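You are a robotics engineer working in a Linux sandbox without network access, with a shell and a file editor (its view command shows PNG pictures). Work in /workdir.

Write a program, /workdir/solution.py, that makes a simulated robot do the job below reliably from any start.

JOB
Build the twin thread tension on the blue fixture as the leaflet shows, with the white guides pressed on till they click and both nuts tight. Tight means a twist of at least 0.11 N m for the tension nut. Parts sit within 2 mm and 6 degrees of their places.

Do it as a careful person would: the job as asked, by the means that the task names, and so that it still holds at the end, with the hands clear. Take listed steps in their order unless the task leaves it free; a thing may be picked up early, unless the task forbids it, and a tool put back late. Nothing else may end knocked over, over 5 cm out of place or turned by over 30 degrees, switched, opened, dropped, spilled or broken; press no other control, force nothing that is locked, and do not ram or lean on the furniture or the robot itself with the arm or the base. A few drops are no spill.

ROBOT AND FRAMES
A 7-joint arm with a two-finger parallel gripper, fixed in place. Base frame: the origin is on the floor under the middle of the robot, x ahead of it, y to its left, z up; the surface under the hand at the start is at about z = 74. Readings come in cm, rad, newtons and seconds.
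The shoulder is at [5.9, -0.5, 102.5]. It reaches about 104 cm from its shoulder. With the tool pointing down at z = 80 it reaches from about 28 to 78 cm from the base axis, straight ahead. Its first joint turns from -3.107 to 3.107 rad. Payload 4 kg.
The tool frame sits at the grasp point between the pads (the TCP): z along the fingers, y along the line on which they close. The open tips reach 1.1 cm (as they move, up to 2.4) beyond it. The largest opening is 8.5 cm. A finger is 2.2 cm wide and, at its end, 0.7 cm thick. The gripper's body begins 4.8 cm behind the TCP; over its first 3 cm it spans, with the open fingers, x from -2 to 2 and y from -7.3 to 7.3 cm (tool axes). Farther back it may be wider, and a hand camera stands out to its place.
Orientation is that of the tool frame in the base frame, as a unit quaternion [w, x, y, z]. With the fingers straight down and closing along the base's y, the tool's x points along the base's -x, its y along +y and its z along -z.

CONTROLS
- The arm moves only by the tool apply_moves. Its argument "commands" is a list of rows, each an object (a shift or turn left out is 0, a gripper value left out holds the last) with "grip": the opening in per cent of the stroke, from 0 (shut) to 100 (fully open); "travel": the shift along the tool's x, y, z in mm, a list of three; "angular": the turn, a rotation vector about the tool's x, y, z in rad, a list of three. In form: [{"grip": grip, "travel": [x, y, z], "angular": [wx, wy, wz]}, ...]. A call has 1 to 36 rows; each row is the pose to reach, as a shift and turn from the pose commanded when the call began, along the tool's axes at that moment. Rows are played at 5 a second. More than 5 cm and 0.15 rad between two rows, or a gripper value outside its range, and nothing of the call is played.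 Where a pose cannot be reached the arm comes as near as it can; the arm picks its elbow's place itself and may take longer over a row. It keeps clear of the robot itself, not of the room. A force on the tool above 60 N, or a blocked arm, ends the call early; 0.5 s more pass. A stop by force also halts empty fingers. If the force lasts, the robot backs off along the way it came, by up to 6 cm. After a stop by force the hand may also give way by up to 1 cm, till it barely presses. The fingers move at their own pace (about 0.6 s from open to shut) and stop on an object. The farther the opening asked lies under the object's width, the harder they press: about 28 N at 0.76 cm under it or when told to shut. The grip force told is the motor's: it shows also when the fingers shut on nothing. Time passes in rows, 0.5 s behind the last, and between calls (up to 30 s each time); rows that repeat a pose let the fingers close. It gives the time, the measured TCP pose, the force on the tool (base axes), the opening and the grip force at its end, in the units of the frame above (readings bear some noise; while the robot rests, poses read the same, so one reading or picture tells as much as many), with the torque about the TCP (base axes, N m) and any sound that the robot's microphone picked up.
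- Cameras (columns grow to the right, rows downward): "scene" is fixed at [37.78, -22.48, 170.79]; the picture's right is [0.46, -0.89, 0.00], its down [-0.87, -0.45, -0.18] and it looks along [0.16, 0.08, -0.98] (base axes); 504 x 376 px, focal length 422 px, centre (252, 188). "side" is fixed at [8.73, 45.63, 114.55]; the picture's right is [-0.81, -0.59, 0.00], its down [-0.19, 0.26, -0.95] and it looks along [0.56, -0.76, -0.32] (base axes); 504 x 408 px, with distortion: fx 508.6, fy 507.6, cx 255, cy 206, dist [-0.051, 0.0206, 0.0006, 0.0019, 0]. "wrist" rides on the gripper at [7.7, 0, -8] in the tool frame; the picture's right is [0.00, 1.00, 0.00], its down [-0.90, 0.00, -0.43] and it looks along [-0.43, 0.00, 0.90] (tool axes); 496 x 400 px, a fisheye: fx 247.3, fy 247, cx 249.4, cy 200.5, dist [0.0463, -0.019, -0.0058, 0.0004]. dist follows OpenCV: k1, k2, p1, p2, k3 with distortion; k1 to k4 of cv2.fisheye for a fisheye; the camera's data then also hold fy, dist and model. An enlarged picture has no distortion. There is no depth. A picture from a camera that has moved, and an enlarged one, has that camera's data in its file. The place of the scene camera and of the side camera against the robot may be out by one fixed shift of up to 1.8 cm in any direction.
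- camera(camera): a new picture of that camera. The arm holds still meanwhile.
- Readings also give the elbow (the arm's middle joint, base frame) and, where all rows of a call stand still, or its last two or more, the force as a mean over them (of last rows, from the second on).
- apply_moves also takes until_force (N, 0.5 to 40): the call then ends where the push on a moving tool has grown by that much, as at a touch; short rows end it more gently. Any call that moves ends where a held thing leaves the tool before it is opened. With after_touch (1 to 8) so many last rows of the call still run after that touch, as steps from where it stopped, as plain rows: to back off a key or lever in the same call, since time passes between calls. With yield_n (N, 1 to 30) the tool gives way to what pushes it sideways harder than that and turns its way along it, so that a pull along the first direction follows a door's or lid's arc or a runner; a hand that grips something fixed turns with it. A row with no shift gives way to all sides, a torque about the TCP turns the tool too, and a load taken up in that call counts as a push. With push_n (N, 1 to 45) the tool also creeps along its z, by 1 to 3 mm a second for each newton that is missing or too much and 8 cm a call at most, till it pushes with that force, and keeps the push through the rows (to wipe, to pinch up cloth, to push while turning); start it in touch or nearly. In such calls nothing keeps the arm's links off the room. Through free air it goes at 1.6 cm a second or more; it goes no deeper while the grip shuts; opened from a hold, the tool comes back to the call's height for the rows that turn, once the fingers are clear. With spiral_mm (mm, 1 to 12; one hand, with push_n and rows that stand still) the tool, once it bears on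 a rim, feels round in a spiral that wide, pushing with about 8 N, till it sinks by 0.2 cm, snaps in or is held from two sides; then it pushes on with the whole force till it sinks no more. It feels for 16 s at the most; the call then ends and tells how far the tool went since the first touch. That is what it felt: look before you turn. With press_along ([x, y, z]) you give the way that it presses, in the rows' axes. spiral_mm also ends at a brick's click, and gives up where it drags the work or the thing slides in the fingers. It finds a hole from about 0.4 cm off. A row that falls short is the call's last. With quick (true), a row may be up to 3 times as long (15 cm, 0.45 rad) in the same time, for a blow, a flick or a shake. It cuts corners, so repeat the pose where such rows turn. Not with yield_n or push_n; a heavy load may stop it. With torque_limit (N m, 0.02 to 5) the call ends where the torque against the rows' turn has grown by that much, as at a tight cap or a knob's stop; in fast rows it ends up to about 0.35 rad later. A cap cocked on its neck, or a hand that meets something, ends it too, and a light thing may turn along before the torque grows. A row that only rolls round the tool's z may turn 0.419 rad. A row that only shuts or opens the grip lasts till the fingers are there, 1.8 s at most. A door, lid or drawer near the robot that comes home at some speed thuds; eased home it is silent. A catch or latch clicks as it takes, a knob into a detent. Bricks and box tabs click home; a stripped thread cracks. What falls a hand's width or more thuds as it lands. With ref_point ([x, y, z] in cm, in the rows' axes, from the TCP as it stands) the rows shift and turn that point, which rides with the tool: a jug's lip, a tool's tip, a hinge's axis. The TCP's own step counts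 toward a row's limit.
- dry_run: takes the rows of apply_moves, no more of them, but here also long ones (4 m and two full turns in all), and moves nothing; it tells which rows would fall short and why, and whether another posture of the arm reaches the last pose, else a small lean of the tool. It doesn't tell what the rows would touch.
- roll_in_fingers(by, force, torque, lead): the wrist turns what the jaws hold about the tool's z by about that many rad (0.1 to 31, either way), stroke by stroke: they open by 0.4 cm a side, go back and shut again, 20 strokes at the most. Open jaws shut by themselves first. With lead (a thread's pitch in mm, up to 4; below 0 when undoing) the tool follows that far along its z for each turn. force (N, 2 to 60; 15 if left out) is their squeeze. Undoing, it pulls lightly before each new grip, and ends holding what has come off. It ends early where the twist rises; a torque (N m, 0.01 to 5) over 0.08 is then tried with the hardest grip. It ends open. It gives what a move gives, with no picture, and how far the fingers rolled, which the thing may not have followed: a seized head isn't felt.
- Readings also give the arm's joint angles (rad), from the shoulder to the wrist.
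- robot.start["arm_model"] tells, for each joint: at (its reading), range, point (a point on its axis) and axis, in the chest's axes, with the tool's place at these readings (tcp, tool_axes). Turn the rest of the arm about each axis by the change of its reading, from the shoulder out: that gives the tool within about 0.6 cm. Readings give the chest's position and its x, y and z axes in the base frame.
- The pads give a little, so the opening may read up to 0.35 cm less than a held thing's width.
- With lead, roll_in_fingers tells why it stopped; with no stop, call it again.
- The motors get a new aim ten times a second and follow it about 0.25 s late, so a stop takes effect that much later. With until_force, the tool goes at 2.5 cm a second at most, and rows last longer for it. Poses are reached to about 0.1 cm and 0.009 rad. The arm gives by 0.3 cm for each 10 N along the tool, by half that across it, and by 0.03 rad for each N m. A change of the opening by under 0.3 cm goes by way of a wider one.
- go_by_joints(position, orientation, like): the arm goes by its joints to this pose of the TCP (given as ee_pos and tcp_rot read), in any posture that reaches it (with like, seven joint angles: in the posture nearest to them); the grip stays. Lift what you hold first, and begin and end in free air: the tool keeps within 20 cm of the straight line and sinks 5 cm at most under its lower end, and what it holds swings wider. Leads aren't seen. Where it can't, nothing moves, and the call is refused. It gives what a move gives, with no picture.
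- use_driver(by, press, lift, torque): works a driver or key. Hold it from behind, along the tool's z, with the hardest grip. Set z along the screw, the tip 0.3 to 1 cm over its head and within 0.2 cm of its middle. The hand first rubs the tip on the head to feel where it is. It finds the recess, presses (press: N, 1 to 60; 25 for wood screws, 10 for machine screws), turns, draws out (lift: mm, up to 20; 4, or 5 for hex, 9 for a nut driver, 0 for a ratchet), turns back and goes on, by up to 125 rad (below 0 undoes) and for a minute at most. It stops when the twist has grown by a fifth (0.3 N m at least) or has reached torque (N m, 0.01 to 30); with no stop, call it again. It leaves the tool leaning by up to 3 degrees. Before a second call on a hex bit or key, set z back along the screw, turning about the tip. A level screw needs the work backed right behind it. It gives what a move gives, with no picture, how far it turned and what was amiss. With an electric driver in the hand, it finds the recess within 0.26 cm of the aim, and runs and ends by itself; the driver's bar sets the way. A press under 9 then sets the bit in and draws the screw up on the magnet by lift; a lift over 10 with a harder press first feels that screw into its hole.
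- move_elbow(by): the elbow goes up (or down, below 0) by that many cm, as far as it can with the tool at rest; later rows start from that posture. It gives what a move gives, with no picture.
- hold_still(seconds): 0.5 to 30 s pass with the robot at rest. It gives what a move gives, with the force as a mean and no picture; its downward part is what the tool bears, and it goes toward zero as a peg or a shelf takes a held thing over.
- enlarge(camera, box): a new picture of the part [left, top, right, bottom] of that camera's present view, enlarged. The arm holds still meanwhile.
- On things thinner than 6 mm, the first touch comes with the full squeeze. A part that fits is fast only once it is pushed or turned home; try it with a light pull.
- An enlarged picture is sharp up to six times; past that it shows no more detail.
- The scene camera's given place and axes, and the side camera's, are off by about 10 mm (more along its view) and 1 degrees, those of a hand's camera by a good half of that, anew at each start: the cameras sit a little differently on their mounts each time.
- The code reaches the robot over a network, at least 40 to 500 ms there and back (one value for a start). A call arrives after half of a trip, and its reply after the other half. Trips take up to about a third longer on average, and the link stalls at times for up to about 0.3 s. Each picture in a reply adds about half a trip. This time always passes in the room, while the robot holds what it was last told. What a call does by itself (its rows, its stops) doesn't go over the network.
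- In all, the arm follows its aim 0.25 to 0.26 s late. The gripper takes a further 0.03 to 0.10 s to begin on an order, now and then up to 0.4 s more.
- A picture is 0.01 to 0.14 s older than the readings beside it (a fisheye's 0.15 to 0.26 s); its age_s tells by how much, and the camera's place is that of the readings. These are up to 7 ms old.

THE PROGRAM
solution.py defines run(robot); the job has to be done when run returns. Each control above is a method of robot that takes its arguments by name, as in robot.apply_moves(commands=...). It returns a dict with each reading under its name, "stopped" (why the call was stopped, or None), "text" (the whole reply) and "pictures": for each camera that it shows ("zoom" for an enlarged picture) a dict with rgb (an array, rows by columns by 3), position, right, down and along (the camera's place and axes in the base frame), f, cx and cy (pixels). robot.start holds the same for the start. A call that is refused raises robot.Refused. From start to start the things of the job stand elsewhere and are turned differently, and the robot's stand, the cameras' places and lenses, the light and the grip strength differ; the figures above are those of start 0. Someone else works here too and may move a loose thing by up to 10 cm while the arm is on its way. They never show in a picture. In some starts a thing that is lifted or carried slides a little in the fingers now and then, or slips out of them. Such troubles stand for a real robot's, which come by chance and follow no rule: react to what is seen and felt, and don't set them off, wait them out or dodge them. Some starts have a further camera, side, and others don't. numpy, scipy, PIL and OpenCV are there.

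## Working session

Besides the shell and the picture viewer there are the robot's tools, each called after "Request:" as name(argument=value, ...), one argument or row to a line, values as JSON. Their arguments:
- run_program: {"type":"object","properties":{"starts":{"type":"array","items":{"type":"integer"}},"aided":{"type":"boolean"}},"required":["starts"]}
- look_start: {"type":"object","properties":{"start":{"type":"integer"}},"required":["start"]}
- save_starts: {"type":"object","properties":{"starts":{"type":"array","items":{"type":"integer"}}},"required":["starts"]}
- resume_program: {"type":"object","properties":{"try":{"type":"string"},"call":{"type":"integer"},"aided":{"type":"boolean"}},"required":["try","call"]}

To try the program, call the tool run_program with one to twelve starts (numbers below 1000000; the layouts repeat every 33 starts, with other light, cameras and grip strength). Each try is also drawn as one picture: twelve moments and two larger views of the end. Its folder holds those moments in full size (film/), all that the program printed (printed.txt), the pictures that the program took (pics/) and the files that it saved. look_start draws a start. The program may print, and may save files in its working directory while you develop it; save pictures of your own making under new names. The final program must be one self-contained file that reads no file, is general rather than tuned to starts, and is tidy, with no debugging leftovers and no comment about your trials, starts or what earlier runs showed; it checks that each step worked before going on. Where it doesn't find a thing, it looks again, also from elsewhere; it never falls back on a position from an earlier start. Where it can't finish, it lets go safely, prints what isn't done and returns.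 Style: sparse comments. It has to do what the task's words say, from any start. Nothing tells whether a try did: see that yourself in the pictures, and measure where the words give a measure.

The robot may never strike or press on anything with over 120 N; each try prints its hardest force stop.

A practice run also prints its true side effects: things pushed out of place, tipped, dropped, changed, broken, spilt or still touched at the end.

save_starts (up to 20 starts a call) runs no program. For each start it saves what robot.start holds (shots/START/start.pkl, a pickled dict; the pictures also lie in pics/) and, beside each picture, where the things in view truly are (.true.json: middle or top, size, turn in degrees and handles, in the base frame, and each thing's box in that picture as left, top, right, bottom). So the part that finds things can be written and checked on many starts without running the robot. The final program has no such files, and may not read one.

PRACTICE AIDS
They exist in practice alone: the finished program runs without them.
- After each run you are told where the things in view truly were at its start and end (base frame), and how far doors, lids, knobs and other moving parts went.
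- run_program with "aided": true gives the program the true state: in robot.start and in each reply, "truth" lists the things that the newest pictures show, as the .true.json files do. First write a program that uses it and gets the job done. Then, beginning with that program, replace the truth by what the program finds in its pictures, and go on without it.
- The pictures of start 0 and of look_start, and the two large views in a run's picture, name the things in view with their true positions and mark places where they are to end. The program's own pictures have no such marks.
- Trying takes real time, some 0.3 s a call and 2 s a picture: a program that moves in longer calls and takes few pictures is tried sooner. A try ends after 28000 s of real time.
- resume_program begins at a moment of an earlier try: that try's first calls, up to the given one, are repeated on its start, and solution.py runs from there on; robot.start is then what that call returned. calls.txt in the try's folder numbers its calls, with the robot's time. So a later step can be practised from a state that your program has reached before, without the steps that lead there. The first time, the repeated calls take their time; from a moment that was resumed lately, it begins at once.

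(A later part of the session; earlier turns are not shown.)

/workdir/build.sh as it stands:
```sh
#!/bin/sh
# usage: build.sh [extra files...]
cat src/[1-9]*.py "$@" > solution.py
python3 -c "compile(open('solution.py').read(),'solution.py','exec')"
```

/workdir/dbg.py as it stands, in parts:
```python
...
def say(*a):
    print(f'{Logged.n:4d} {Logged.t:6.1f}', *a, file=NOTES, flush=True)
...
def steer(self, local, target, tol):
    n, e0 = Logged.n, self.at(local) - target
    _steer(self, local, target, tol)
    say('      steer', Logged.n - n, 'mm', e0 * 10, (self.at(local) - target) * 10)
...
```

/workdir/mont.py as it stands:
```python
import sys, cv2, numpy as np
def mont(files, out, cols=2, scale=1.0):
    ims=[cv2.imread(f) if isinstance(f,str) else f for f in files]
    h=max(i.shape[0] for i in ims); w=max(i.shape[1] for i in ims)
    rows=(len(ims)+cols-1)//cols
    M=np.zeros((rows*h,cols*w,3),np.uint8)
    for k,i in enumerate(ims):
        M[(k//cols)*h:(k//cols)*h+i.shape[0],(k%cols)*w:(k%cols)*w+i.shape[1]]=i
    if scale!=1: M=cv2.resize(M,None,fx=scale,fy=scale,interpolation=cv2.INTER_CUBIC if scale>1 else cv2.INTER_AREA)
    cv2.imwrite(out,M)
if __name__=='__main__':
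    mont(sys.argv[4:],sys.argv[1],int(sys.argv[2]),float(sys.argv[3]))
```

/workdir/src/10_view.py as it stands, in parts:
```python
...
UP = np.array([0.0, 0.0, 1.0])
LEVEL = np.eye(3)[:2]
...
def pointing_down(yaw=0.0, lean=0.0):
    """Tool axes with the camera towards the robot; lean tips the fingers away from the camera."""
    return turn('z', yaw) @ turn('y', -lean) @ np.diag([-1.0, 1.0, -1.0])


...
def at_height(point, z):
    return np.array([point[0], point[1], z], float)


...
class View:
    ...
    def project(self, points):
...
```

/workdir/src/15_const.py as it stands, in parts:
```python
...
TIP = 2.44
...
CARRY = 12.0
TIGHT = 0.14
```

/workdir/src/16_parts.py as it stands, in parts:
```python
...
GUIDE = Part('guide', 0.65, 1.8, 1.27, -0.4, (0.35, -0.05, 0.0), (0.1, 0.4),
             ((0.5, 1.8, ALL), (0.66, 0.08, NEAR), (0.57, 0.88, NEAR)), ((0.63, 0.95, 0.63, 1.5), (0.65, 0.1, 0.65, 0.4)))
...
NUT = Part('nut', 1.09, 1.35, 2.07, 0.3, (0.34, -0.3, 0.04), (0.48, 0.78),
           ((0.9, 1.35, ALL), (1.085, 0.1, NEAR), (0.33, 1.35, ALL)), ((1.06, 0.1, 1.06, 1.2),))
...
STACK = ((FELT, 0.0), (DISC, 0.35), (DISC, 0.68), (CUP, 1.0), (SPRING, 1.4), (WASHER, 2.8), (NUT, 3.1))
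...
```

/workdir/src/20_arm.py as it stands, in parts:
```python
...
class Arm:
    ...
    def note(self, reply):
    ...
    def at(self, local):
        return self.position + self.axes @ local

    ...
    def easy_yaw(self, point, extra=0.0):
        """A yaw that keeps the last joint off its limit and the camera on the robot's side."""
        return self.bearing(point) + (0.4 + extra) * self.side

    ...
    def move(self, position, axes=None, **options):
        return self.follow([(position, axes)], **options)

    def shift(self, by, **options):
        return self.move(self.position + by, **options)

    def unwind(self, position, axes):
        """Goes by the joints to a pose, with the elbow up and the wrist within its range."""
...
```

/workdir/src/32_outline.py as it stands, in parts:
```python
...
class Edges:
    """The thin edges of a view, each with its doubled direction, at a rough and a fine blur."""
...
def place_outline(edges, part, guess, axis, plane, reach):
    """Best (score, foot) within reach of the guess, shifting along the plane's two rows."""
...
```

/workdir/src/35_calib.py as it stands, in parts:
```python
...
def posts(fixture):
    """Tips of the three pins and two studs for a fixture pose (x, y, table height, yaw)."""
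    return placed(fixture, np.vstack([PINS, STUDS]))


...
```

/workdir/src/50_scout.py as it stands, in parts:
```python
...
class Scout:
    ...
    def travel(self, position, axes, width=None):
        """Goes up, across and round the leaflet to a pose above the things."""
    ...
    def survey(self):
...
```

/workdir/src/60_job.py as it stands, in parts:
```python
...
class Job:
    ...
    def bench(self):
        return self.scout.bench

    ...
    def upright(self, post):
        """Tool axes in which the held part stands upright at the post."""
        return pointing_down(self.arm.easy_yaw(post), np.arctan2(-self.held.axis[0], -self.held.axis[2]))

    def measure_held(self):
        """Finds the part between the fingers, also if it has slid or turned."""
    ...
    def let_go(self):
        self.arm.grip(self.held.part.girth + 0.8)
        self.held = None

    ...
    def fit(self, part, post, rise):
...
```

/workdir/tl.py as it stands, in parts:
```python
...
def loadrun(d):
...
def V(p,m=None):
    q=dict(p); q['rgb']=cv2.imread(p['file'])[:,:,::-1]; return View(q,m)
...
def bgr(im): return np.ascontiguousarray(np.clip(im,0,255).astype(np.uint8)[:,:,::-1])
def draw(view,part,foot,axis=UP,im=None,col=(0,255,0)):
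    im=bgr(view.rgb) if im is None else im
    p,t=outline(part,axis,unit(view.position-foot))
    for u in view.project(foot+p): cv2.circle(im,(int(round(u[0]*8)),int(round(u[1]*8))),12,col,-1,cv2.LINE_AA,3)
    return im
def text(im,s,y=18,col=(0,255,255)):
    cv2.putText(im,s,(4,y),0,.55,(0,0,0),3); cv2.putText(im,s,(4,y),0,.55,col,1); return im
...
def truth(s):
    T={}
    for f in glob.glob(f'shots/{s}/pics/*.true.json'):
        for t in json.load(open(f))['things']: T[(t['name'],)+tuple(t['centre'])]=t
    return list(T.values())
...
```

Request:
run_program(
  starts=[0],
)

```text
start 0: the program ran to its end; ended at 22 s after 19 calls; force stops 0; side effects: none; picture: runs/013_start0/film.png
truly, at the start (base frame, cm): felt washer middle [59.5, 6.7, 76.6], turned -104.0 degrees; felt washer middle [60.8, 12.1, 76.6], turned -104.0 degrees; tension disc middle [63.6, -0.1, 76.6], turned -104.0 degrees; tension disc middle [64.9, 5.4, 76.6], turned -104.0 degrees; tension disc middle [66.2, 10.8, 76.6], turned -104.0 degrees; tension disc middle [58.2, 1.2, 76.6], turned -104.0 degrees; spring cup middle [52.9, -38.9, 76.6], turned -109.0 degrees; spring cup middle [54.8, -33.6, 76.6], turned -109.0 degrees; tension spring middle [56.4, -46.1, 77.1], turned -109.0 degrees; tension spring middle [58.2, -40.8, 77.1], turned -109.0 degrees; stop washer middle [60.1, -35.5, 76.5], turned -109.0 degrees; stop washer middle [51.1, -44.2, 76.5], turned -109.0 degrees; thread guide middle [49.0, 6.6, 74.9], turned -50.0 degrees; thread guide middle [49.6, 0.3, 74.9], turned -4.0 degrees; thread guide middle [67.3, -16.5, 74.9], turned -156.0 degrees; tension nut middle [63.5, -42.6, 77.1], turned -109.0 degrees
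truly, at the end (base frame, cm): felt washer middle [59.5, 6.7, 76.6], turned -104.0 degrees; felt washer middle [60.8, 12.1, 76.6], turned -104.0 degrees; tension disc middle [63.6, -0.1, 76.6], turned -104.0 degrees; tension disc middle [64.9, 5.4, 76.6], turned -104.0 degrees; tension disc middle [66.2, 10.8, 76.6], turned -104.0 degrees; tension disc middle [58.2, 1.2, 76.6], turned -104.0 degrees; spring cup middle [52.9, -38.9, 76.6], turned -109.0 degrees; spring cup middle [54.8, -33.6, 76.6], turned -109.0 degrees; tension spring middle [56.4, -46.1, 77.1], turned -109.0 degrees; tension spring middle [58.2, -40.8, 77.1], turned -109.0 degrees; stop washer middle [60.1, -35.5, 76.5], turned -109.0 degrees; stop washer middle [51.1, -44.2, 76.5], turned -109.0 degrees; thread guide middle [49.0, 6.6, 74.9], turned -50.0 degrees; thread guide middle [49.6, 0.3, 74.9], turned -4.0 degrees; thread guide middle [67.3, -16.5, 74.9], turned -156.0 degrees; tension nut middle [63.5, -42.6, 77.1], turned -109.0 degrees
```

```bash
cd /workdir && ./build.sh && python3 mont.py tmp/m.png 3 1.0 runs/013_start0/pics/*zoom.png
```

```text
(no output)
```

View /workdir/tmp/m.png

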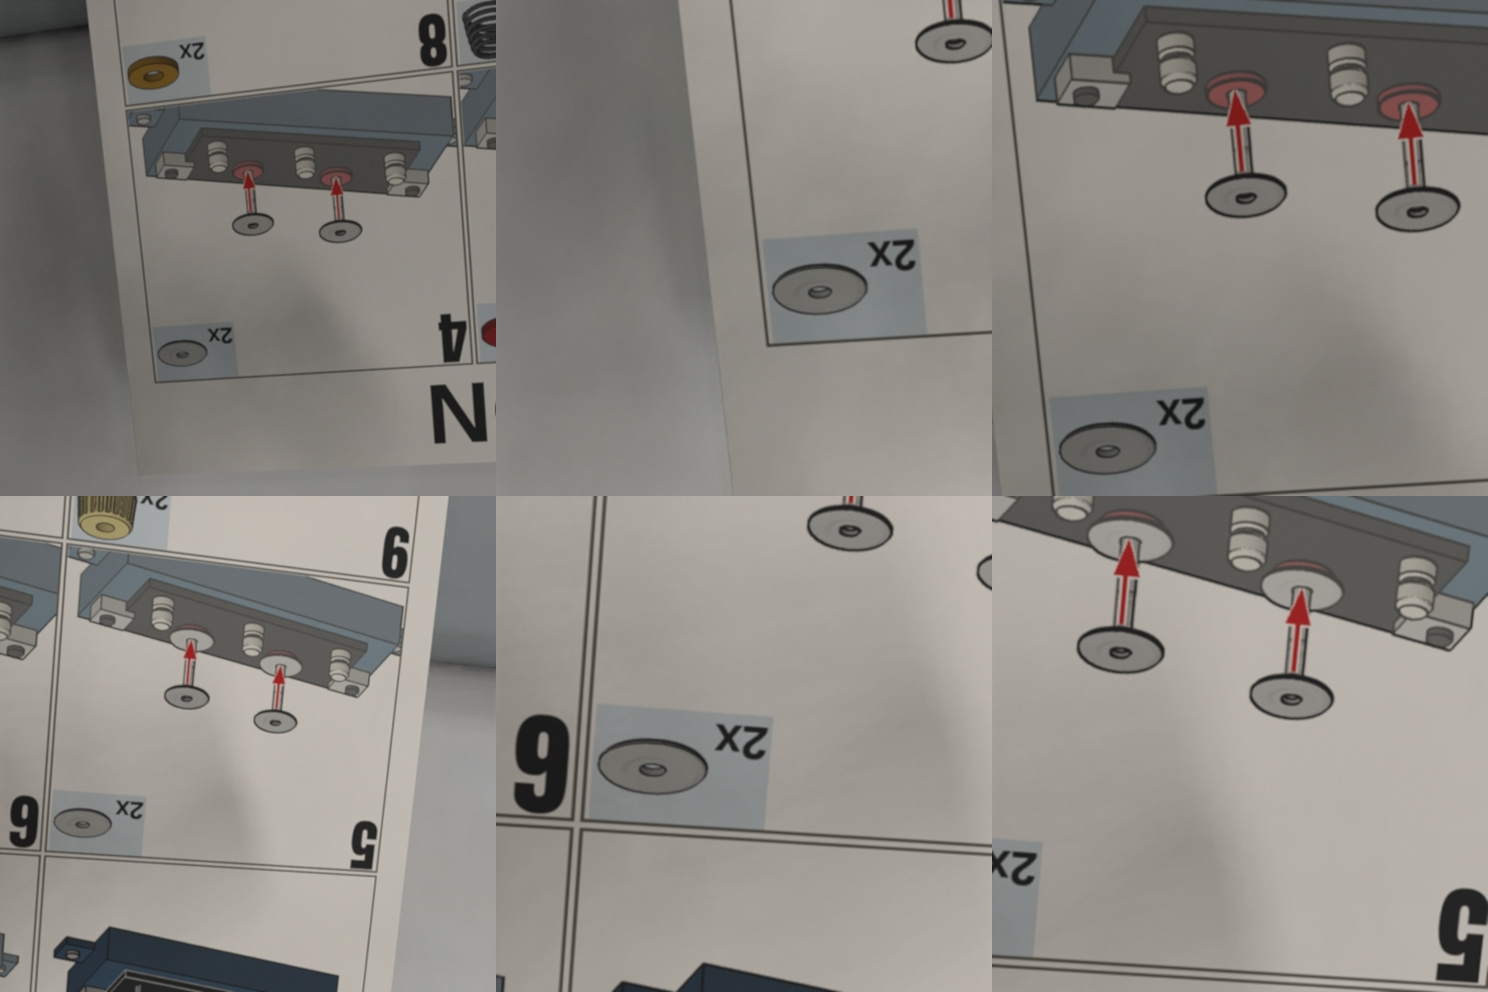

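```bash
cd /workdir && cat > solution.py <<'E'
import numpy as np
def run(robot):
    def show(tag,r): print(tag, r['ee_pos'], 'j7', r['joint angles'][6], 'T', r['torque'], 'F', r['ft_force'], 'w', r['grip_width'], r['finger_force'], (r['stopped'] or '')[:70], [l for l in r['text'].split('\n') if l.startswith('heard') or l.startswith('fingers')])
    show('start',robot.start)
    r=robot.apply_moves(commands=[{'grip':0}]*3); show('grip',r)
    for i in range(14):
        r=robot.apply_moves(commands=[{'angular':[0,0,0.04]}]*3); show('cw',r)
    r=robot.apply_moves(commands=[{'grip':38}]*3); show('open',r)
    for t in (0.17,0.2,0.25,0.3,0.4):
        r=robot.roll_in_fingers(by=3,torque=t,lead=1.0); show(f'roll {t}',r)
E
python3 - <<'E'
import re,glob
for f in sorted(glob.glob('/workdir/runs/01[12]_*/notes.txt')):
    tot=0; out=[]
    for l in open(f):
        m=re.search(r'roll_in_fingers \[([^\]]*)\].*rolled: ([\d.]+)',l)
        if m: tot+=float(m.group(2)); z=m.group(1).split()[2]
        m=re.search(r'seated nut \[([^\]]*)\] -> <nut \[([^\]]*)\]',l)
        if m: out.append((round(tot,1),z,round(float(m.group(2).split()[2])-float(m.group(1).split()[2]),2))); tot=0
    print(f.split('/')[3],out)
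E
```

```text
011_start0 [(37.7, '82.55', -0.07), (37.3, '82.55', -0.04)]
011_start1 [(37.7, '83.02', -0.08), (37.3, '82.98', -0.04)]
011_start2 [(37.5, '82.98', -0.08), (37.5, '83.09', -0.04)]
011_start3 [(37.7, '82.51', -0.04), (37.7, '82.54', -0.04)]
011_start4 [(37.7, '82.71', -0.1), (37.7, '82.56', -0.06)]
011_start5 [(37.7, '82.54', -0.01), (37.7, '83.01', -0.05)]
012_start10 [(37.7, '82.56', -0.08), (37.7, '82.5', -0.05)]
012_start11 [(37.3, '82.54', -0.07), (37.7, '82.51', -0.12)]
012_start33 [(37.7, '82.56', -0.08), (37.8, '82.72', -0.09)]
012_start34 [(37.7, '82.51', -0.06), (37.7, '82.52', -0.06)]
012_start35 [(37.6, '82.53', -0.08), (37.6, '82.51', -0.12)]
012_start36 [(37.7, '82.86', -0.14), (37.7, '82.89', -0.08)]
012_start37 []
012_start38 [(37.7, '82.52', -0.08), (37.3, '82.52', -0.07)]
012_start6 [(37.6, '82.5', -0.04), (37.7, '82.53', -0.07)]
012_start7 [(37.5, '82.89', -0.08), (37.3, '82.82', -0.04)]
012_start8 [(37.7, '82.55', -0.08), (37.0, '82.53', -0.11)]
012_start9 [(37.1, '82.55', -0.04), (37.9, '82.52', -0.05)]
```

Request:
resume_program(
  try="011_start0",
  call=463,
)

```text
start 0: the program ran to its end; ended at 679 s after 21 calls; force stops 0; side effects: none; picture: runs/014_start0/film.png
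truly, at the start (base frame, cm): felt washer middle [59.5, 6.7, 76.6], turned -104.0 degrees; felt washer middle [60.8, 12.1, 76.6], turned -104.0 degrees; tension disc middle [63.6, -0.1, 76.6], turned -104.0 degrees; tension disc middle [64.9, 5.4, 76.6], turned -104.0 degrees; tension disc middle [66.2, 10.8, 76.6], turned -104.0 degrees; tension disc middle [58.2, 1.2, 76.6], turned -104.0 degrees; spring cup middle [52.9, -38.9, 76.6], turned -109.0 degrees; spring cup middle [54.8, -33.6, 76.6], turned -109.0 degrees; tension spring middle [56.4, -46.1, 77.1], turned -109.0 degrees; tension spring middle [58.2, -40.8, 77.1], turned -109.0 degrees; stop washer middle [60.1, -35.5, 76.5], turned -109.0 degrees; stop washer middle [51.1, -44.2, 76.5], turned -109.0 degrees; thread guide middle [49.0, 6.6, 74.9], turned -50.0 degrees; thread guide middle [49.6, 0.3, 74.9], turned -4.0 degrees; thread guide middle [67.3, -16.5, 74.9], turned -156.0 degrees; tension nut middle [63.5, -42.6, 77.1], turned -109.0 degrees
truly, at the end (base frame, cm): felt washer middle [59.5, 6.7, 76.6], turned -104.0 degrees; felt washer middle [60.8, 12.1, 76.6], turned -104.0 degrees; tension disc middle [63.6, -0.1, 76.6], turned -104.0 degrees; tension disc middle [64.9, 5.4, 76.6], turned -104.0 degrees; tension disc middle [66.2, 10.8, 76.6], turned -104.0 degrees; tension disc middle [58.2, 1.2, 76.6], turned -104.0 degrees; spring cup middle [52.9, -38.9, 76.6], turned -109.0 degrees; spring cup middle [54.8, -33.6, 76.6], turned -109.0 degrees; tension spring middle [56.4, -46.1, 77.1], turned -109.0 degrees; tension spring middle [58.2, -40.8, 77.1], turned -109.0 degrees; stop washer middle [60.1, -35.5, 76.5], turned -109.0 degrees; stop washer middle [51.1, -44.2,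 76.5], turned -109.0 degrees; thread guide middle [54.4, -8.8, 78.4], turned -62.0 degrees; thread guide middle [54.4, -15.0, 78.3], turned -21.0 degrees; thread guide middle [54.4, -21.2, 78.4], turned -165.0 degrees; tension nut middle [63.5, -42.6, 77.1], turned -109.0 degrees
start [57.03, -18.14, 84.83] j7 -2.456 T [-0.05, 0.0, 0.0] F [1.0, -0.2, -0.5] w 0.0 22.8 the jaws are shut, and hold nothing ['fingers rolled: 0.0']
grip [57.03, -18.14, 84.83] j7 -2.456 T [0.01, -0.01, 0.02] F [0.0, 0.1, 0.5] w 0.0 22.4  []
cw [57.05, -18.15, 84.82] j7 -2.489 T [0.02, 0.01, 0.01] F [-0.1, 1.1, 2.3] w 0.0 22.5  []
cw [57.03, -18.19, 84.82] j7 -2.52 T [0.0, -0.02, -0.03] F [-0.4, 0.0, -0.3] w 0.0 22.3  []
cw [57.03, -18.2, 84.85] j7 -2.553 T [-0.02, 0.01, 0.01] F [-0.5, 0.3, -0.4] w 0.0 22.4  []
cw [57.05, -18.22, 84.82] j7 -2.587 T [-0.01, 0.01, 0.0] F [-0.2, -0.1, 1.1] w 0.0 22.5  []
cw [56.96, -18.13, 84.84] j7 -2.621 T [0.0, 0.0, -0.02] F [0.7, -0.5, -0.3] w 0.0 22.4  []
cw [57.01, -18.18, 84.85] j7 -2.653 T [-0.02, -0.03, 0.0] F [-0.3, -0.7, 0.1] w 0.0 22.9  []
cw [57.02, -18.19, 84.83] j7 -2.688 T [0.03, 0.04, 0.03] F [0.2, 0.3, 0.2] w 0.0 22.3  []
cw [57.06, -18.12, 84.83] j7 -2.719 T [-0.02, -0.02, 0.01] F [0.2, -1.1, 2.5] w 0.0 22.1  []
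cw [57.06, -18.06, 84.83] j7 -2.752 T [-0.02, 0.03, 0.01] F [-1.2, -0.4, 0.1] w 0.0 22.6  []
cw [57.08, -18.05, 84.83] j7 -2.787 T [0.03, 0.0, 0.04] F [-0.2, -0.6, 0.1] w 0.0 20.0  []
cw [57.08, -18.07, 84.83] j7 -2.822 T [0.05, 0.0, -0.02] F [-0.8, 0.0, 0.0] w 0.0 22.3  []
cw [57.13, -18.13, 84.82] j7 -2.854 T [-0.02, 0.02, 0.03] F [-0.1, 0.0, 1.2] w 0.0 22.6  []
cw [57.09, -18.03, 84.83] j7 -2.889 T [0.03, 0.03, 0.02] F [0.4, -0.8, -0.2] w 0.0 22.5  []
cw [57.01, -18.13, 84.82] j7 -2.92 T [0.01, 0.04, 0.0] F [-0.3, 0.1, 1.9] w 0.0 17.6  []
open [57.01, -18.13, 84.82] j7 -2.92 T [-0.01, 0.01, 0.02] F [-0.7, -0.2, 0.0] w 3.2 0.0  []
roll 0.17 [57.01, -18.13, 84.82] j7 -2.92 T [-0.01, 0.03, 0.01] F [-0.9, -0.7, 0.5] w 0.0 22.6 the jaws are shut, and hold nothing ['fingers rolled: 0.0']
roll 0.2 [57.01, -18.13, 84.82] j7 -2.92 T [0.01, 0.0, -0.03] F [1.1, 0.5, -0.3] w 0.0 22.9 the jaws are shut, and hold nothing ['fingers rolled: 0.0']
roll 0.25 [57.01, -18.13, 84.82] j7 -2.92 T [0.01, 0.0, -0.02] F [0.0, -0.1, -0.5] w 0.0 22.4 the jaws are shut, and hold nothing ['fingers rolled: 0.0']
roll 0.3 [57.01, -18.13, 84.82] j7 -2.92 T [0.01, 0.01, 0.04] F [-0.1, -0.2, -0.4] w 0.0 22.3 the jaws are shut, and hold nothing ['fingers rolled: 0.0']
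roll 0.4 [57.01, -18.13, 84.82] j7 -2.92 T [0.03, 0.0, 0.02] F [0.1, -0.4, 0.1] w 0.0 22.5 the jaws are shut, and hold nothing ['fingers rolled: 0.0']
```

```bash
cd /workdir && cat > e_nut.py <<'E'


def thread(self, post, depth):
    arm, held = self.arm, self.held
    axes = self.upright(post)
    self.scout.travel(at_height(post - axes @ held.foot, self.bench.table + CARRY), axes)
    self.measure_held()
    axes = self.upright(post)
    a = np.random.rand() * 6.28
    aim = post + 0.25 * np.array([np.cos(a), np.sin(a), 0])
    arm.move(aim + 0.5 * UP - axes @ held.foot, axes, step=0.4, hold=1, until_force=3)
    arm.steer(held.foot, aim + 0.28 * UP, 0.045)
    arm.shift(aim - depth * UP - arm.at(held.foot), step=0.08, until_force=3)
    say('blocked at', arm.at(held.foot) - post)
    r = arm.note(arm.robot.apply_moves(commands=[{}] * 3, push_n=5, spiral_mm=5, press_along=(arm.axes.T @ -UP).tolist()))
    say('spiral', arm.at(held.foot) - post, r['text'].split('chest axes')[-1][60:])
    self.measure_held()
    if arm.at(held.foot)[2] > post[2] - 0.25:
        arm.shift(0.9 * UP, step=0.5)
        _thread(self, post, depth)
_thread = Job.thread
Job.thread = thread
def show(tag, r): say(tag, r['ee_pos'], 'j7', r['joint angles'][6], 'T', r['torque'], 'F', r['ft_force'], 'w', r['grip_width'], r['finger_force'])
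def screw_on(self, stud, seat):
    arm, robot = self.arm, self.arm.robot
    self.thread(stud, 0.6)
    foot = at_height(stud, arm.at(self.held.foot)[2])
    local = np.array([0, 0, TIP - NUT.overlap])
    self.let_go()
    axes = pointing_down(arm.easy_yaw(stud))
    arm.move(foot - axes @ local, axes, step=0.3, hold=1)
    arm.steer(local, foot, 0.05)
    for _ in range(8):
        reply = arm.note(robot.roll_in_fingers(by=31, torque=TIGHT, lead=1.0))
        show('roll', reply)
        if 'rose to the torque' in reply['text']:
            break
    say(reply['text'])
    if reply['joint angles'][6] < -1.8:
        for _ in range(1): show('back', robot.apply_moves(commands=[{'angular': [0, 0, -0.3 * i]} for i in range(1, 5)]))
    show('grip', robot.apply_moves(commands=[{'grip': 0}] * 3))
    for i in range(16):
        r = robot.apply_moves(commands=[{'angular': [0, 0, 0.015]}] * 3)
        say('cw j7', r['joint angles'][6], r['tcp_rot'], 'Tz', np.mean([robot.hold_still(seconds=0.5)['torque'][2] for _ in range(4)]).round(3))
    show('open', robot.apply_moves(commands=[{'grip': 38}] * 3))
    for t in (0.17, 0.2, 0.25, 0.3, 0.4):
        show(f'roll {t}', arm.note(robot.roll_in_fingers(by=3, torque=t, lead=1.0)))
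    arm.shift(12 * UP, step=1.5)
    arm.unwind(arm.position, pointing_down(arm.easy_yaw(stud)))
Job.screw_on = screw_on
def build(self):
    self.scout.survey()
    self.fit(GUIDE, self.bench.posts[0], 0.0)
    for part, rise in STACK:
        self.fit(part, self.bench.posts[3], rise)
Job.build = build
E
./build.sh dbg.py e_nut.py
```

```text
(no output)
```

Request:
run_program(
  starts=[0,3,5],
)

```text
start 0: the program ran to its end; ended at 738 s after 345 calls; force stops 0; side effects: none; picture: runs/015_start0/film.png
truly, at the start (base frame, cm): felt washer middle [59.5, 6.7, 76.6], turned -104.0 degrees; felt washer middle [60.8, 12.1, 76.6], turned -104.0 degrees; tension disc middle [63.6, -0.1, 76.6], turned -104.0 degrees; tension disc middle [64.9, 5.4, 76.6], turned -104.0 degrees; tension disc middle [66.2, 10.8, 76.6], turned -104.0 degrees; tension disc middle [58.2, 1.2, 76.6], turned -104.0 degrees; spring cup middle [52.9, -38.9, 76.6], turned -109.0 degrees; spring cup middle [54.8, -33.6, 76.6], turned -109.0 degrees; tension spring middle [56.4, -46.1, 77.1], turned -109.0 degrees; tension spring middle [58.2, -40.8, 77.1], turned -109.0 degrees; stop washer middle [60.1, -35.5, 76.5], turned -109.0 degrees; stop washer middle [51.1, -44.2, 76.5], turned -109.0 degrees; thread guide middle [49.0, 6.6, 74.9], turned -50.0 degrees; thread guide middle [49.6, 0.3, 74.9], turned -4.0 degrees; thread guide middle [67.3, -16.5, 74.9], turned -156.0 degrees; tension nut middle [63.5, -42.6, 77.1], turned -109.0 degrees
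truly, at the end (base frame, cm): felt washer middle [57.2, -18.1, 77.6], turned -131.0 degrees; felt washer middle [60.8, 12.1, 76.6], turned -103.0 degrees; tension disc middle [57.2, -18.1, 77.9], turned -124.0 degrees; tension disc middle [64.9, 5.3, 76.6], turned -103.0 degrees; tension disc middle [66.2, 10.8, 76.6], turned -103.0 degrees; tension disc middle [57.2, -18.1, 78.2], turned -128.0 degrees; spring cup middle [52.9, -38.9, 76.6], turned -109.0 degrees; spring cup middle [57.2, -18.1, 78.6], turned -104.0 degrees; tension spring middle [56.4, -46.0, 77.1], turned -109.0 degrees; tension spring middle [57.2, -18.1, 79.5], turned -101.0 degrees; stop washer middle [57.2, -18.1, 80.4], turned -110.0 degrees; stop washer middle [51.1, -44.2, 76.5], turned -109.0 degrees; thread guide middle [49.0, 6.6, 74.9], turned -50.0 degrees; thread guide middle [49.6, 0.3, 74.9], turned -4.0 degrees; thread guide middle [54.4, -21.2, 78.3], turned -164.0 degrees; tension nut middle [63.5, -42.6, 77.1], turned -109.0 degrees
The twin thread tension is built.

start 3: the program ran to its end; ended at 816 s after 344 calls; force stops 0; side effects: none; picture: runs/015_start3/film.png
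truly, at the start (base frame, cm): felt washer middle [60.9, 2.7, 76.6], turned -89.0 degrees; felt washer middle [60.9, 8.3, 76.6], turned -89.0 degrees; tension disc middle [66.6, -2.9, 76.6], turned -89.0 degrees; tension disc middle [66.5, 2.7, 76.6], turned -89.0 degrees; tension disc middle [66.5, 8.3, 76.6], turned -89.0 degrees; tension disc middle [61.0, -2.9, 76.6], turned -89.0 degrees; spring cup middle [45.8, -45.1, 76.6], turned -93.0 degrees; spring cup middle [46.2, -39.5, 76.6], turned -93.0 degrees; tension spring middle [51.1, -51.1, 77.1], turned -93.0 degrees; tension spring middle [51.4, -45.5, 77.1], turned -93.0 degrees; stop washer middle [51.8, -39.9, 76.5], turned -93.0 degrees; stop washer middle [45.5, -50.7, 76.5], turned -93.0 degrees; thread guide middle [50.7, 12.7, 74.9], turned 160.0 degrees; thread guide middle [65.4, -19.5, 74.9], turned -165.0 degrees; thread guide middle [49.4, 5.1, 74.9], turned -171.0 degrees; tension nut middle [57.0, -45.8, 77.1], turned -93.0 degrees
truly, at the end (base frame, cm): felt washer middle [57.2, -23.1, 77.6], turned -112.0 degrees; felt washer middle [60.9, 8.3, 76.6], turned -89.0 degrees; tension disc middle [57.2, -23.1, 78.2], turned -112.0 degrees; tension disc middle [66.5, 2.7, 76.6], turned -89.0 degrees; tension disc middle [66.5, 8.3, 76.6], turned -89.0 degrees; tension disc middle [57.2, -23.1, 77.9], turned -110.0 degrees; spring cup middle [45.8, -45.1, 76.6], turned -93.0 degrees; spring cup middle [57.2, -23.1, 78.6], turned -80.0 degrees; tension spring middle [51.1, -51.1, 77.1], turned -93.0 degrees; tension spring middle [57.2, -23.1, 79.5], turned -84.0 degrees; stop washer middle [57.3, -23.1, 80.4], turned -91.0 degrees; stop washer middle [45.5, -50.7, 76.5], turned -93.0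 degrees; thread guide middle [50.7, 12.7, 74.9], turned 160.0 degrees; thread guide middle [54.4, -26.2, 78.3], turned -173.0 degrees; thread guide middle [49.4, 5.1, 74.9], turned -171.0 degrees; tension nut middle [57.0, -45.8, 77.1], turned -93.0 degrees
The twin thread tension is built.

start 5: the program ran to its end; ended at 115 s after 77 calls; force stops 0; side effects: none; picture: runs/015_start5/film.png
truly, at the start (base frame, cm): felt washer middle [58.7, 14.0, 76.6], turned -90.0 degrees; felt washer middle [58.7, 19.6, 76.6], turned -90.0 degrees; tension disc middle [64.3, 8.4, 76.6], turned -90.0 degrees; tension disc middle [64.3, 14.0, 76.6], turned -90.0 degrees; tension disc middle [64.3, 19.6, 76.6], turned -90.0 degrees; tension disc middle [58.7, 8.4, 76.6], turned -90.0 degrees; spring cup middle [56.4, -39.1, 76.6], turned -75.0 degrees; spring cup middle [55.0, -33.7, 76.6], turned -75.0 degrees; tension spring middle [63.3, -43.1, 77.1], turned -75.0 degrees; tension spring middle [61.8, -37.7, 77.1], turned -75.0 degrees; stop washer middle [60.4, -32.3, 76.5], turned -75.0 degrees; stop washer middle [57.8, -44.5, 76.5], turned -75.0 degrees; thread guide middle [60.3, 2.6, 74.9], turned -51.0 degrees; thread guide middle [56.7, 26.1, 74.9], turned 25.0 degrees; thread guide middle [69.6, 0.8, 74.9], turned -5.0 degrees; tension nut middle [67.2, -36.3, 77.1], turned -75.0 degrees
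truly, at the end (base frame, cm): felt washer middle [58.7, 14.0, 76.6], turned -90.0 degrees; felt washer middle [58.7, 19.6, 76.6], turned -90.0 degrees; tension disc middle [64.3, 8.4, 76.6], turned -90.0 degrees; tension disc middle [64.3, 14.0, 76.6], turned -90.0 degrees; tension disc middle [64.3, 19.6, 76.6], turned -90.0 degrees; tension disc middle [58.7, 8.4, 76.6], turned -90.0 degrees; spring cup middle [56.4, -39.1, 76.6], turned -75.0 degrees; spring cup middle [55.0, -33.7, 76.6], turned -75.0 degrees; tension spring middle [63.3, -43.1, 77.1], turned -75.0 degrees; tension spring middle [61.8, -37.7, 77.1], turned -75.0 degrees; stop washer middle [60.4, -32.3, 76.5], turned -75.0 degrees; stop washer middle [57.8, -44.5, 76.5], turned -75.0 degrees; thread guide middle [54.2, -15.3, 78.3], turned -19.0 degrees; thread guide middle [56.7, 26.1, 74.9], turned 25.0 degrees; thread guide middle [69.6, 0.8, 74.9], turned -5.0 degrees; tension nut middle [67.2, -36.3, 77.1], turned -75.0 degrees
Not done: the guide has not clicked.
```

```bash
cd /workdir && for s in 0 3 5; do echo == $s; grep -E "blocked|spiral|measure_held|thread|snap" runs/015_start$s/notes.txt | cut -c1-250 | grep -v "^.\{12\}    apply_moves.*felt" | head -40; done | cut -c1-230 | grep -v "stopped in row [0-9]*: the force on the tool changed" | head -90
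```

```text
== 0
  61   76.0 measure_held  -> 0.87 <guide [0.03 0.   2.85] >
  67   86.2 blocked at [ 0.4  -0.15 -0.04]
  68   93.1     apply_moves [ 54.45 -21.17  80.14] F [0.6, -1.1, 0.8] w 1.25 the tool went since the first touch: [-0.37, 0.15, -0.77] heard: snap stopped in row 3: it sank and bears again, or is held from two sides; the commanded
  68   93.1 spiral [-0.    0.02 -0.82]  snap
  70   94.2 measure_held  -> 0.91 <guide [0.03 0.01 2.85] >
  86  116.6 measure_held  -> 0.87 <felt washer [ 0.   -0.01  1.94] >
  91  124.6 blocked at [ 0.06 -0.31 -0.02]
  92  134.0 spiral [-0.05 -0.06 -3.6 ] d in row 3: it sank and bears again, or is held from two sides; the commanded pose is now the measured one
  94  135.1 measure_held  -> 0.71 <felt washer [ 0.   -0.01  1.94] >
 111  157.4 measure_held  -> 0.78 <tension disc [0.09 0.01 1.85] >
 115  164.2 blocked at [-0.24  0.14  0.14]
 116  174.1 spiral [-0.09  0.03 -3.58] d in row 3: it sank and bears again, or is held from two sides; the commanded pose is now the measured one
 118  175.2 measure_held  -> 0.65 <tension disc [0.08 0.   1.85] >
 134  196.6 measure_held  -> 0.83 <tension disc [-0.13  0.    1.9 ] >
 139  204.1 blocked at [ 0.15  0.22 -0.  ]
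 140  211.7 spiral [ 0.05  0.01 -3.02] d in row 3: it sank and bears again, or is held from two sides; the commanded pose is now the measured one
 142  212.8 measure_held  -> 0.62 <tension disc [-0.12 -0.01  1.9 ] >
 159  236.5 measure_held  -> 0.89 <spring cup [-0.08  0.    1.95] >
 164  243.9 blocked at [-0.04  0.18 -0.01]
 165  249.2 spiral [-0.04  0.01 -2.68] d in row 3: it sank and bears again, or is held from two sides; the commanded pose is now the measured one
 167  250.3 measure_held  -> 0.64 <spring cup [-0.07  0.01  1.95] >
 184  273.0 measure_held  -> 0.80 <spring [ 0.15 -0.01  1.9 ] >
 192  284.1 blocked at [-0.18 -0.13  0.03]
 193  288.6 spiral [-0.16 -0.05 -2.18] d in row 3: it sank and bears again, or is held from two sides; the commanded pose is now the measured one
 195  289.7 measure_held  -> 0.60 <spring [ 0.16 -0.02  1.9 ] >
 211  310.9 measure_held  -> 0.84 <stop washer [-0.04  0.    1.89] >
 214  316.9 blocked at [-0.32 -0.15 -0.  ]
 215  322.0 spiral [-0.09 -0.03 -1.37] d in row 3: it sank and bears again, or is held from two sides; the commanded pose is now the measured one
 217  323.1 measure_held  -> 0.70 <stop washer [-0.04  0.    1.89] >
 235  348.1 measure_held  -> 0.88 <nut [0.16 0.02 2.09] [-0.12 -0.   -0.99]>
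 243  358.8 blocked at [ 0.25 -0.04  0.08]
 244  369.1 spiral [-0.08  0.02 -0.46] d in row 3: it sank and bears again, or is held from two sides; the commanded pose is now the measured one
 246  370.2 measure_held  -> 0.80 <nut [0.12 0.   2.09] [-0.12 -0.   -0.99]>
== 3
  62   87.8 measure_held  -> 0.83 <guide [-0.07  0.    2.78] >
  64   94.5 blocked at [ 0.09 -0.23  0.01]
  65  101.3     apply_moves [ 54.36 -26.19  80.09] F [-0.1, -1.1, -0.1] w 1.29 the tool went since the first touch: [-0.07, 0.25, -0.79] heard: snap stopped in row 3: it sank and bears again, or is held from two sides; the command
  65  101.3 spiral [ 0.01  0.   -0.82]  snap
  67  102.6 measure_held  -> 0.87 <guide [-0.07 -0.01  2.78] >
  85  130.5 measure_held  -> 0.81 <felt washer [-0.05  0.    1.8 ] >
  89  138.3 blocked at [-0.24 -0.13  0.04]
  90  145.5 spiral [-0.03 -0.01 -3.48] d in row 3: it sank and bears again, or is held from two sides; the commanded pose is now the measured one
  92  146.7 measure_held  -> 0.68 <felt washer [-0.05  0.    1.8 ] >
 110  172.7 measure_held  -> 0.80 <tension disc [0.02 0.   1.98] >
 120  186.6 blocked at [-0.09 -0.27  0.07]
 121  194.4 spiral [-0.04  0.04 -3.72] d in row 3: it sank and bears again, or is held from two sides; the commanded pose is now the measured one
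 123  195.6 measure_held  -> 0.66 <tension disc [0.01 0.   1.98] >
 141  222.7 measure_held  -> 0.83 <tension disc [-0.03  0.    1.8 ] >
 148  233.8 blocked at [0.25 0.26 0.04]
 149  242.2 spiral [-0.03  0.04 -2.99] d in row 3: it sank and bears again, or is held from two sides; the commanded pose is now the measured one
 151  243.5 measure_held  -> 0.62 <tension disc [-0.05 -0.01  1.8 ] >
 168  268.7 measure_held  -> 0.90 <spring cup [0.06 0.   1.98] >
 171  275.3 blocked at [0.05 0.2  0.07]
 172  282.6 spiral [-0.06  0.01 -2.71] d in row 3: it sank and bears again, or is held from two sides; the commanded pose is now the measured one
 174  283.8 measure_held  -> 0.70 <spring cup [0.06 0.   1.98] >
 190  308.6 measure_held  -> 0.78 <spring [-0.06 -0.04  1.89] >
 194  316.3 blocked at [-0.17 -0.26  0.  ]
 195  322.5 spiral [-0.07 -0.03 -2.18] d in row 3: it sank and bears again, or is held from two sides; the commanded pose is now the measured one
 197  323.9 measure_held  -> 0.59 <spring [-0.04 -0.04  1.89] >
 214  349.0 measure_held  -> 0.86 <stop washer [-0.1   0.01  1.94] >
 217  355.2 blocked at [ 0.02 -0.28  0.02]
 218  360.5 spiral [ 0.04 -0.01 -1.32] d in row 3: it sank and bears again, or is held from two sides; the commanded pose is now the measured one
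 220  361.8 measure_held  -> 0.72 <stop washer [-0.1   0.01  1.94] >
 236  385.8 measure_held  -> 0.89 <nut [-0.01  0.    2.15] >
 240  393.4 blocked at [ 0.12 -0.28  0.03]
 241  398.0 spiral [-0.02  0.03 -0.5 ] d in row 3: it sank and bears again, or is held from two sides; the commanded pose is now the measured one
 243  399.2 measure_held  -> 0.89 <nut [-0.02  0.01  2.15] >
== 5
  63   78.6 measure_held  -> 0.83 <guide [0.03 0.02 2.94] >
  69   87.9 blocked at [ 0.05  0.18 -0.03]
  70  105.1 spiral [-0.03  0.8  -0.56] 
  72  106.1 measure_held  -> 0.86 <guide [0.03 0.02 2.94] >
```

```bash
cd /workdir && for s in 0 3; do echo == $s; grep -E "roll|cw j7|grip |open " runs/015_start$s/notes.txt | cut -c1-200 | grep -v "^.\{12\}roll "; done; grep -A18 "^.\{12\}time_s" runs/015_start0/notes.txt | head -20
```

```text
== 0
 250  443.7     roll_in_fingers [ 57.21 -18.13  82.84] F [-0.2, 0.0, 0.7] w 3.15 fingers rolled: 16.406 strokes: 6
 251  512.7     roll_in_fingers [ 57.16 -18.06  82.59] F [0.4, 0.5, -0.6] w 3.15 fingers rolled: 15.708 strokes: 6
 252  549.8     roll_in_fingers [ 57.21 -18.08  82.55] F [-0.5, 0.3, -0.8] w 3.15 fingers rolled: 5.166 strokes: 4 stopped: the twist at the wrist rose to the torque asked for
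fingers rolled: 5.166
 253  551.1 grip [57.2, -18.08, 82.55] j7 -1.489 T [-0.04, 0.03, 0.0] F [0.0, 0.6, -0.5] w 2.09 27.7
 258  556.8 cw j7 -1.497 [-0.008, -0.47, 0.882, -0.009] Tz 0.012
 263  562.4 cw j7 -1.511 [-0.008, -0.463, 0.887, -0.008] Tz 0.038
 268  568.0 cw j7 -1.522 [-0.008, -0.458, 0.889, -0.008] Tz 0.035
 273  573.6 cw j7 -1.538 [-0.009, -0.449, 0.893, -0.008] Tz 0.01
 278  579.2 cw j7 -1.548 [-0.009, -0.444, 0.896, -0.008] Tz 0.032
 283  584.9 cw j7 -1.562 [-0.01, -0.437, 0.899, -0.008] Tz 0.025
 288  590.5 cw j7 -1.578 [-0.009, -0.428, 0.904, -0.007] Tz 0.045
 293  596.1 cw j7 -1.59 [-0.01, -0.424, 0.906, -0.01] Tz -0.005
 298  601.7 cw j7 -1.597 [-0.005, -0.416, 0.909, -0.009] Tz 0.032
 303  607.3 cw j7 -1.606 [-0.006, -0.41, 0.912, -0.009] Tz 0.038
 308  613.0 cw j7 -1.62 [-0.006, -0.403, 0.915, -0.008] Tz 0.028
 313  618.6 cw j7 -1.634 [-0.006, -0.396, 0.918, -0.008] Tz 0.012
 318  624.3 cw j7 -1.649 [-0.007, -0.387, 0.922, -0.008] Tz 0.022
 323  629.9 cw j7 -1.66 [-0.008, -0.382, 0.924, -0.009] Tz 0.058
 328  635.5 cw j7 -1.674 [-0.008, -0.375, 0.927, -0.009] Tz 0.062
 333  641.1 cw j7 -1.686 [-0.007, -0.369, 0.929, -0.01] Tz 0.073
 334  642.5 open [57.22, -18.05, 82.51] j7 -1.688 T [0.01, 0.01, -0.04] F [1.0, 0.2, 0.7] w 3.28 0.1
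 335  653.0     roll_in_fingers [ 57.25 -18.03  82.51] F [0.1, 0.3, 0.6] w 3.17 fingers rolled: 0.017 strokes: 2 stopped: the twist at the wrist rose to the torque asked for
 336  663.5     roll_in_fingers [ 57.29 -18.03  82.49] F [0.4, 0.7, 0.4] w 3.17 fingers rolled: 0.0 strokes: 2 stopped: the twist at the wrist rose to the torque asked for
 337  674.6     roll_in_fingers [ 57.32 -17.99  82.48] F [-0.4, 0.5, -0.3] w 3.17 fingers rolled: 0.017 strokes: 2 stopped: the twist at the wrist rose to the torque asked for
 338  701.7     roll_in_fingers [ 57.3  -18.08  82.47] F [-1.1, -0.8, -0.2] w 3.2 fingers rolled: 3.002 strokes: 4
 339  727.6     roll_in_fingers [ 57.35 -18.11  82.47] F [-1.2, 0.0, 0.3] w 3.2 fingers rolled: 3.002 strokes: 3
== 3
 249  475.2     roll_in_fingers [ 57.2  -23.1   82.85] F [-0.5, 0.2, 0.8] w 3.14 fingers rolled: 16.406 strokes: 6
 250  545.3     roll_in_fingers [ 57.23 -23.13  82.65] F [0.2, 0.6, 0.7] w 3.14 fingers rolled: 15.708 strokes: 6
 251  582.9     roll_in_fingers [ 57.12 -23.15  82.52] F [-0.6, -0.2, 0.4] w 3.14 fingers rolled: 5.62 strokes: 4 stopped: the twist at the wrist rose to the torque asked for
fingers rolled: 5.62
 252  584.4 grip [57.12, -23.15, 82.52] j7 -1.559 T [-0.03, -0.03, 0.0] F [-0.6, 0.3, -0.5] w 2.06 23.8
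 257  590.8 cw j7 -1.564 [0.003, -0.393, 0.919, -0.01] Tz 0.038
 262  597.2 cw j7 -1.58 [0.005, -0.383, 0.924, -0.011] Tz 0.02
 267  603.6 cw j7 -1.587 [0.005, -0.379, 0.925, -0.011] Tz 0.05
 272  610.1 cw j7 -1.6 [0.006, -0.371, 0.928, -0.012] Tz 0.032
 277  616.5 cw j7 -1.616 [0.006, -0.363, 0.932, -0.013] Tz 0.01
 282  622.8 cw j7 -1.625 [0.005, -0.358, 0.934, -0.011] Tz 0.032
 287  629.2 cw j7 -1.644 [0.006, -0.349, 0.937, -0.013] Tz 0.038
 292  635.5 cw j7 -1.655 [0.004, -0.344, 0.939, -0.011] Tz 0.032
 297  641.9 cw j7 -1.667 [0.004, -0.338, 0.941, -0.012] Tz 0.035
 302  648.2 cw j7 -1.679 [0.004, -0.33, 0.944, -0.012] Tz 0.06
 307  654.6 cw j7 -1.689 [0.005, -0.323, 0.946, -0.01] Tz 0.058
 312  661.0 cw j7 -1.703 [0.006, -0.315, 0.949, -0.009] Tz 0.03
 317  667.4 cw j7 -1.719 [0.005, -0.307, 0.952, -0.009] Tz 0.032
 322  673.7 cw j7 -1.726 [0.005, -0.303, 0.953, -0.009] Tz 0.045
 327  680.0 cw j7 -1.738 [0.005, -0.296, 0.955, -0.008] Tz 0.048
 332  686.3 cw j7 -1.758 [0.003, -0.288, 0.958, -0.009] Tz 0.015
 333  687.9 open [57.09, -23.17, 82.54] j7 -1.758 T [-0.04, 0.0, 0.03] F [0.0, -0.5, -0.9] w 3.28 0.0
 334  699.0     roll_in_fingers [ 57.09 -23.16  82.52] F [1.0, -0.3, 0.4] w 3.2 fingers rolled: 0.017 strokes: 2 stopped: the twist at the wrist rose to the torque asked for
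 335  732.3     roll_in_fingers [ 57.19 -23.15  82.49] F [-0.5, 0.3, -0.3] w 3.2 fingers rolled: 2.129 strokes: 5 stopped: the twist at the wrist rose to the torque asked for
 336  752.5     roll_in_fingers [ 57.07 -23.17  82.47] F [0.0, -0.6, 0.0] w 3.16 fingers rolled: 3.002 strokes: 3
 337  774.0     roll_in_fingers [ 57.12 -23.08  82.51] F [-0.5, 0.1, -0.3] w 3.24 fingers rolled: 3.002 strokes: 2
 338  806.1     roll_in_fingers [ 57.23 -23.1   82.49] F [0.4, 0.1, -0.2] w 3.29 fingers rolled: 3.002 strokes: 4
 252  549.8 time_s: 549.8
ee_pos: [57.21, -18.08, 82.55]
tcp_rot: [-0.008, -0.475, 0.88, -0.009]
ft_force: [-0.5, 0.3, -0.8]
mean force: [0.09, 0.08, 0.03]
torque: [-0.01, -0.01, 0.01]
grip_width: 3.15
finger_force: 0.0
joint angles: [-0.028, 0.813, 0.531, 1.471, -0.431, 0.97, -1.489]
elbow: [36.79, -1.36, 131.38]
chest position: [0.0, 0.01, 102.48]
chest axes: [[1.0, 0.0, 0.0], [0.0, 1.0, 0.0], [0.0, 0.0, 1.0]]
fingers rolled: 5.166
strokes: 4
stopped: the twist at the wrist rose to the torque asked for
 253  551.1 grip [57.2, -18.08, 82.55] j7 -1.489 T [-0.04, 0.03, 0.0] F [0.0, 0.6, -0.5] w 2.09 27.7
 258  556.8 cw j7 -1.497 [-0.008, -0.47, 0.882, -0.009] Tz 0.012
 263  562.4 cw j7 -1.511 [-0.008, -0.463, 0.887, -0.008] Tz 0.038
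 268  568.0 cw j7 -1.522 [-0.008, -0.458, 0.889, -0.008] Tz 0.035
```

```bash
cd /workdir && cat > t21.py <<'E'
from tl import *
import re
# collect guide pictures with truth
data=[]
for d in sorted(glob.glob('runs/01[12]_*')):
    s=int(d.split('start')[1])%33
    G=[np.array(t['centre'])-[0,0,.9] for t in truth(s) if t['name']=='thread guide']
    L=loadrun(d); mount=None; last=None; cur=None
    for name,a,r in L[1:]:
        if name=='mark':
            if a[0]=='mount': mount=a[1]
            if a[0]=='identify': data.append(('id',d,last,mount,a[2],G))
            cur=a[1] if a[0]=='measure' and a[1][0]=='guide' else None
        elif r.get('pictures'):
            last=list(r['pictures'].values())[0]
            if cur is not None: data.append(('me',d,last,mount,cur[1],G))
pickle.dump(data,open('tmp/guides.pkl','wb'))
tiles={'id':[],'me':[]}
for kind,d,p,m,spot,G in data:
    g=min(G,key=lambda g:np.linalg.norm((g-spot)[:2])) if G else None
    true=g is not None and np.linalg.norm((g-spot)[:2])<1.6
    v=V(p,m); e=Edges(v,spot)
    sc,f=place_outline(e,GUIDE,g if true else at_height(spot,74),UP,LEVEL,.4 if true else 1.2)
    uv=v.project(f+.9*UP); r=int(1.6*e.scale)
    im=cv2.getRectSubPix(draw(v,GUIDE,f) if kind=='me' else bgr(v.rgb),(2*r,2*r),tuple(map(float,uv)))
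    tiles[kind].append((sc,true,text(cv2.resize(im,(200,200),interpolation=cv2.INTER_CUBIC),f'{sc:.2f} {d[-2:]}')))
rows=[]
for k in tiles:
    t=sorted([x for x in tiles[k] if x[1]],key=lambda x:x[0]); f=sorted([x for x in tiles[k] if not x[1]],key=lambda x:-x[0])
    print(k,'true',np.round([x[0] for x in t],2)[:14],np.round(np.median([x[0] for x in t]),2),'false',np.round([x[0] for x in f],2)[:10])
    rows.append(np.hstack([x[2] for x in t[:7]]))
cv2.imwrite('tmp/m.png',np.vstack(rows))
E
python3 t21.py
```

```text
id true [0.32 0.36 0.36 0.39 0.39 0.39 0.39 0.39 0.4  0.4  0.41 0.41 0.41 0.42] 0.47 false [0.41 0.27 0.23 0.22 0.2  0.17 0.16 0.16 0.14 0.13]
me true [0.02 0.03 0.41 0.41 0.43 0.45 0.49 0.49 0.5  0.51 0.51 0.52 0.52 0.52] 0.61 false [0.69 0.67]
```

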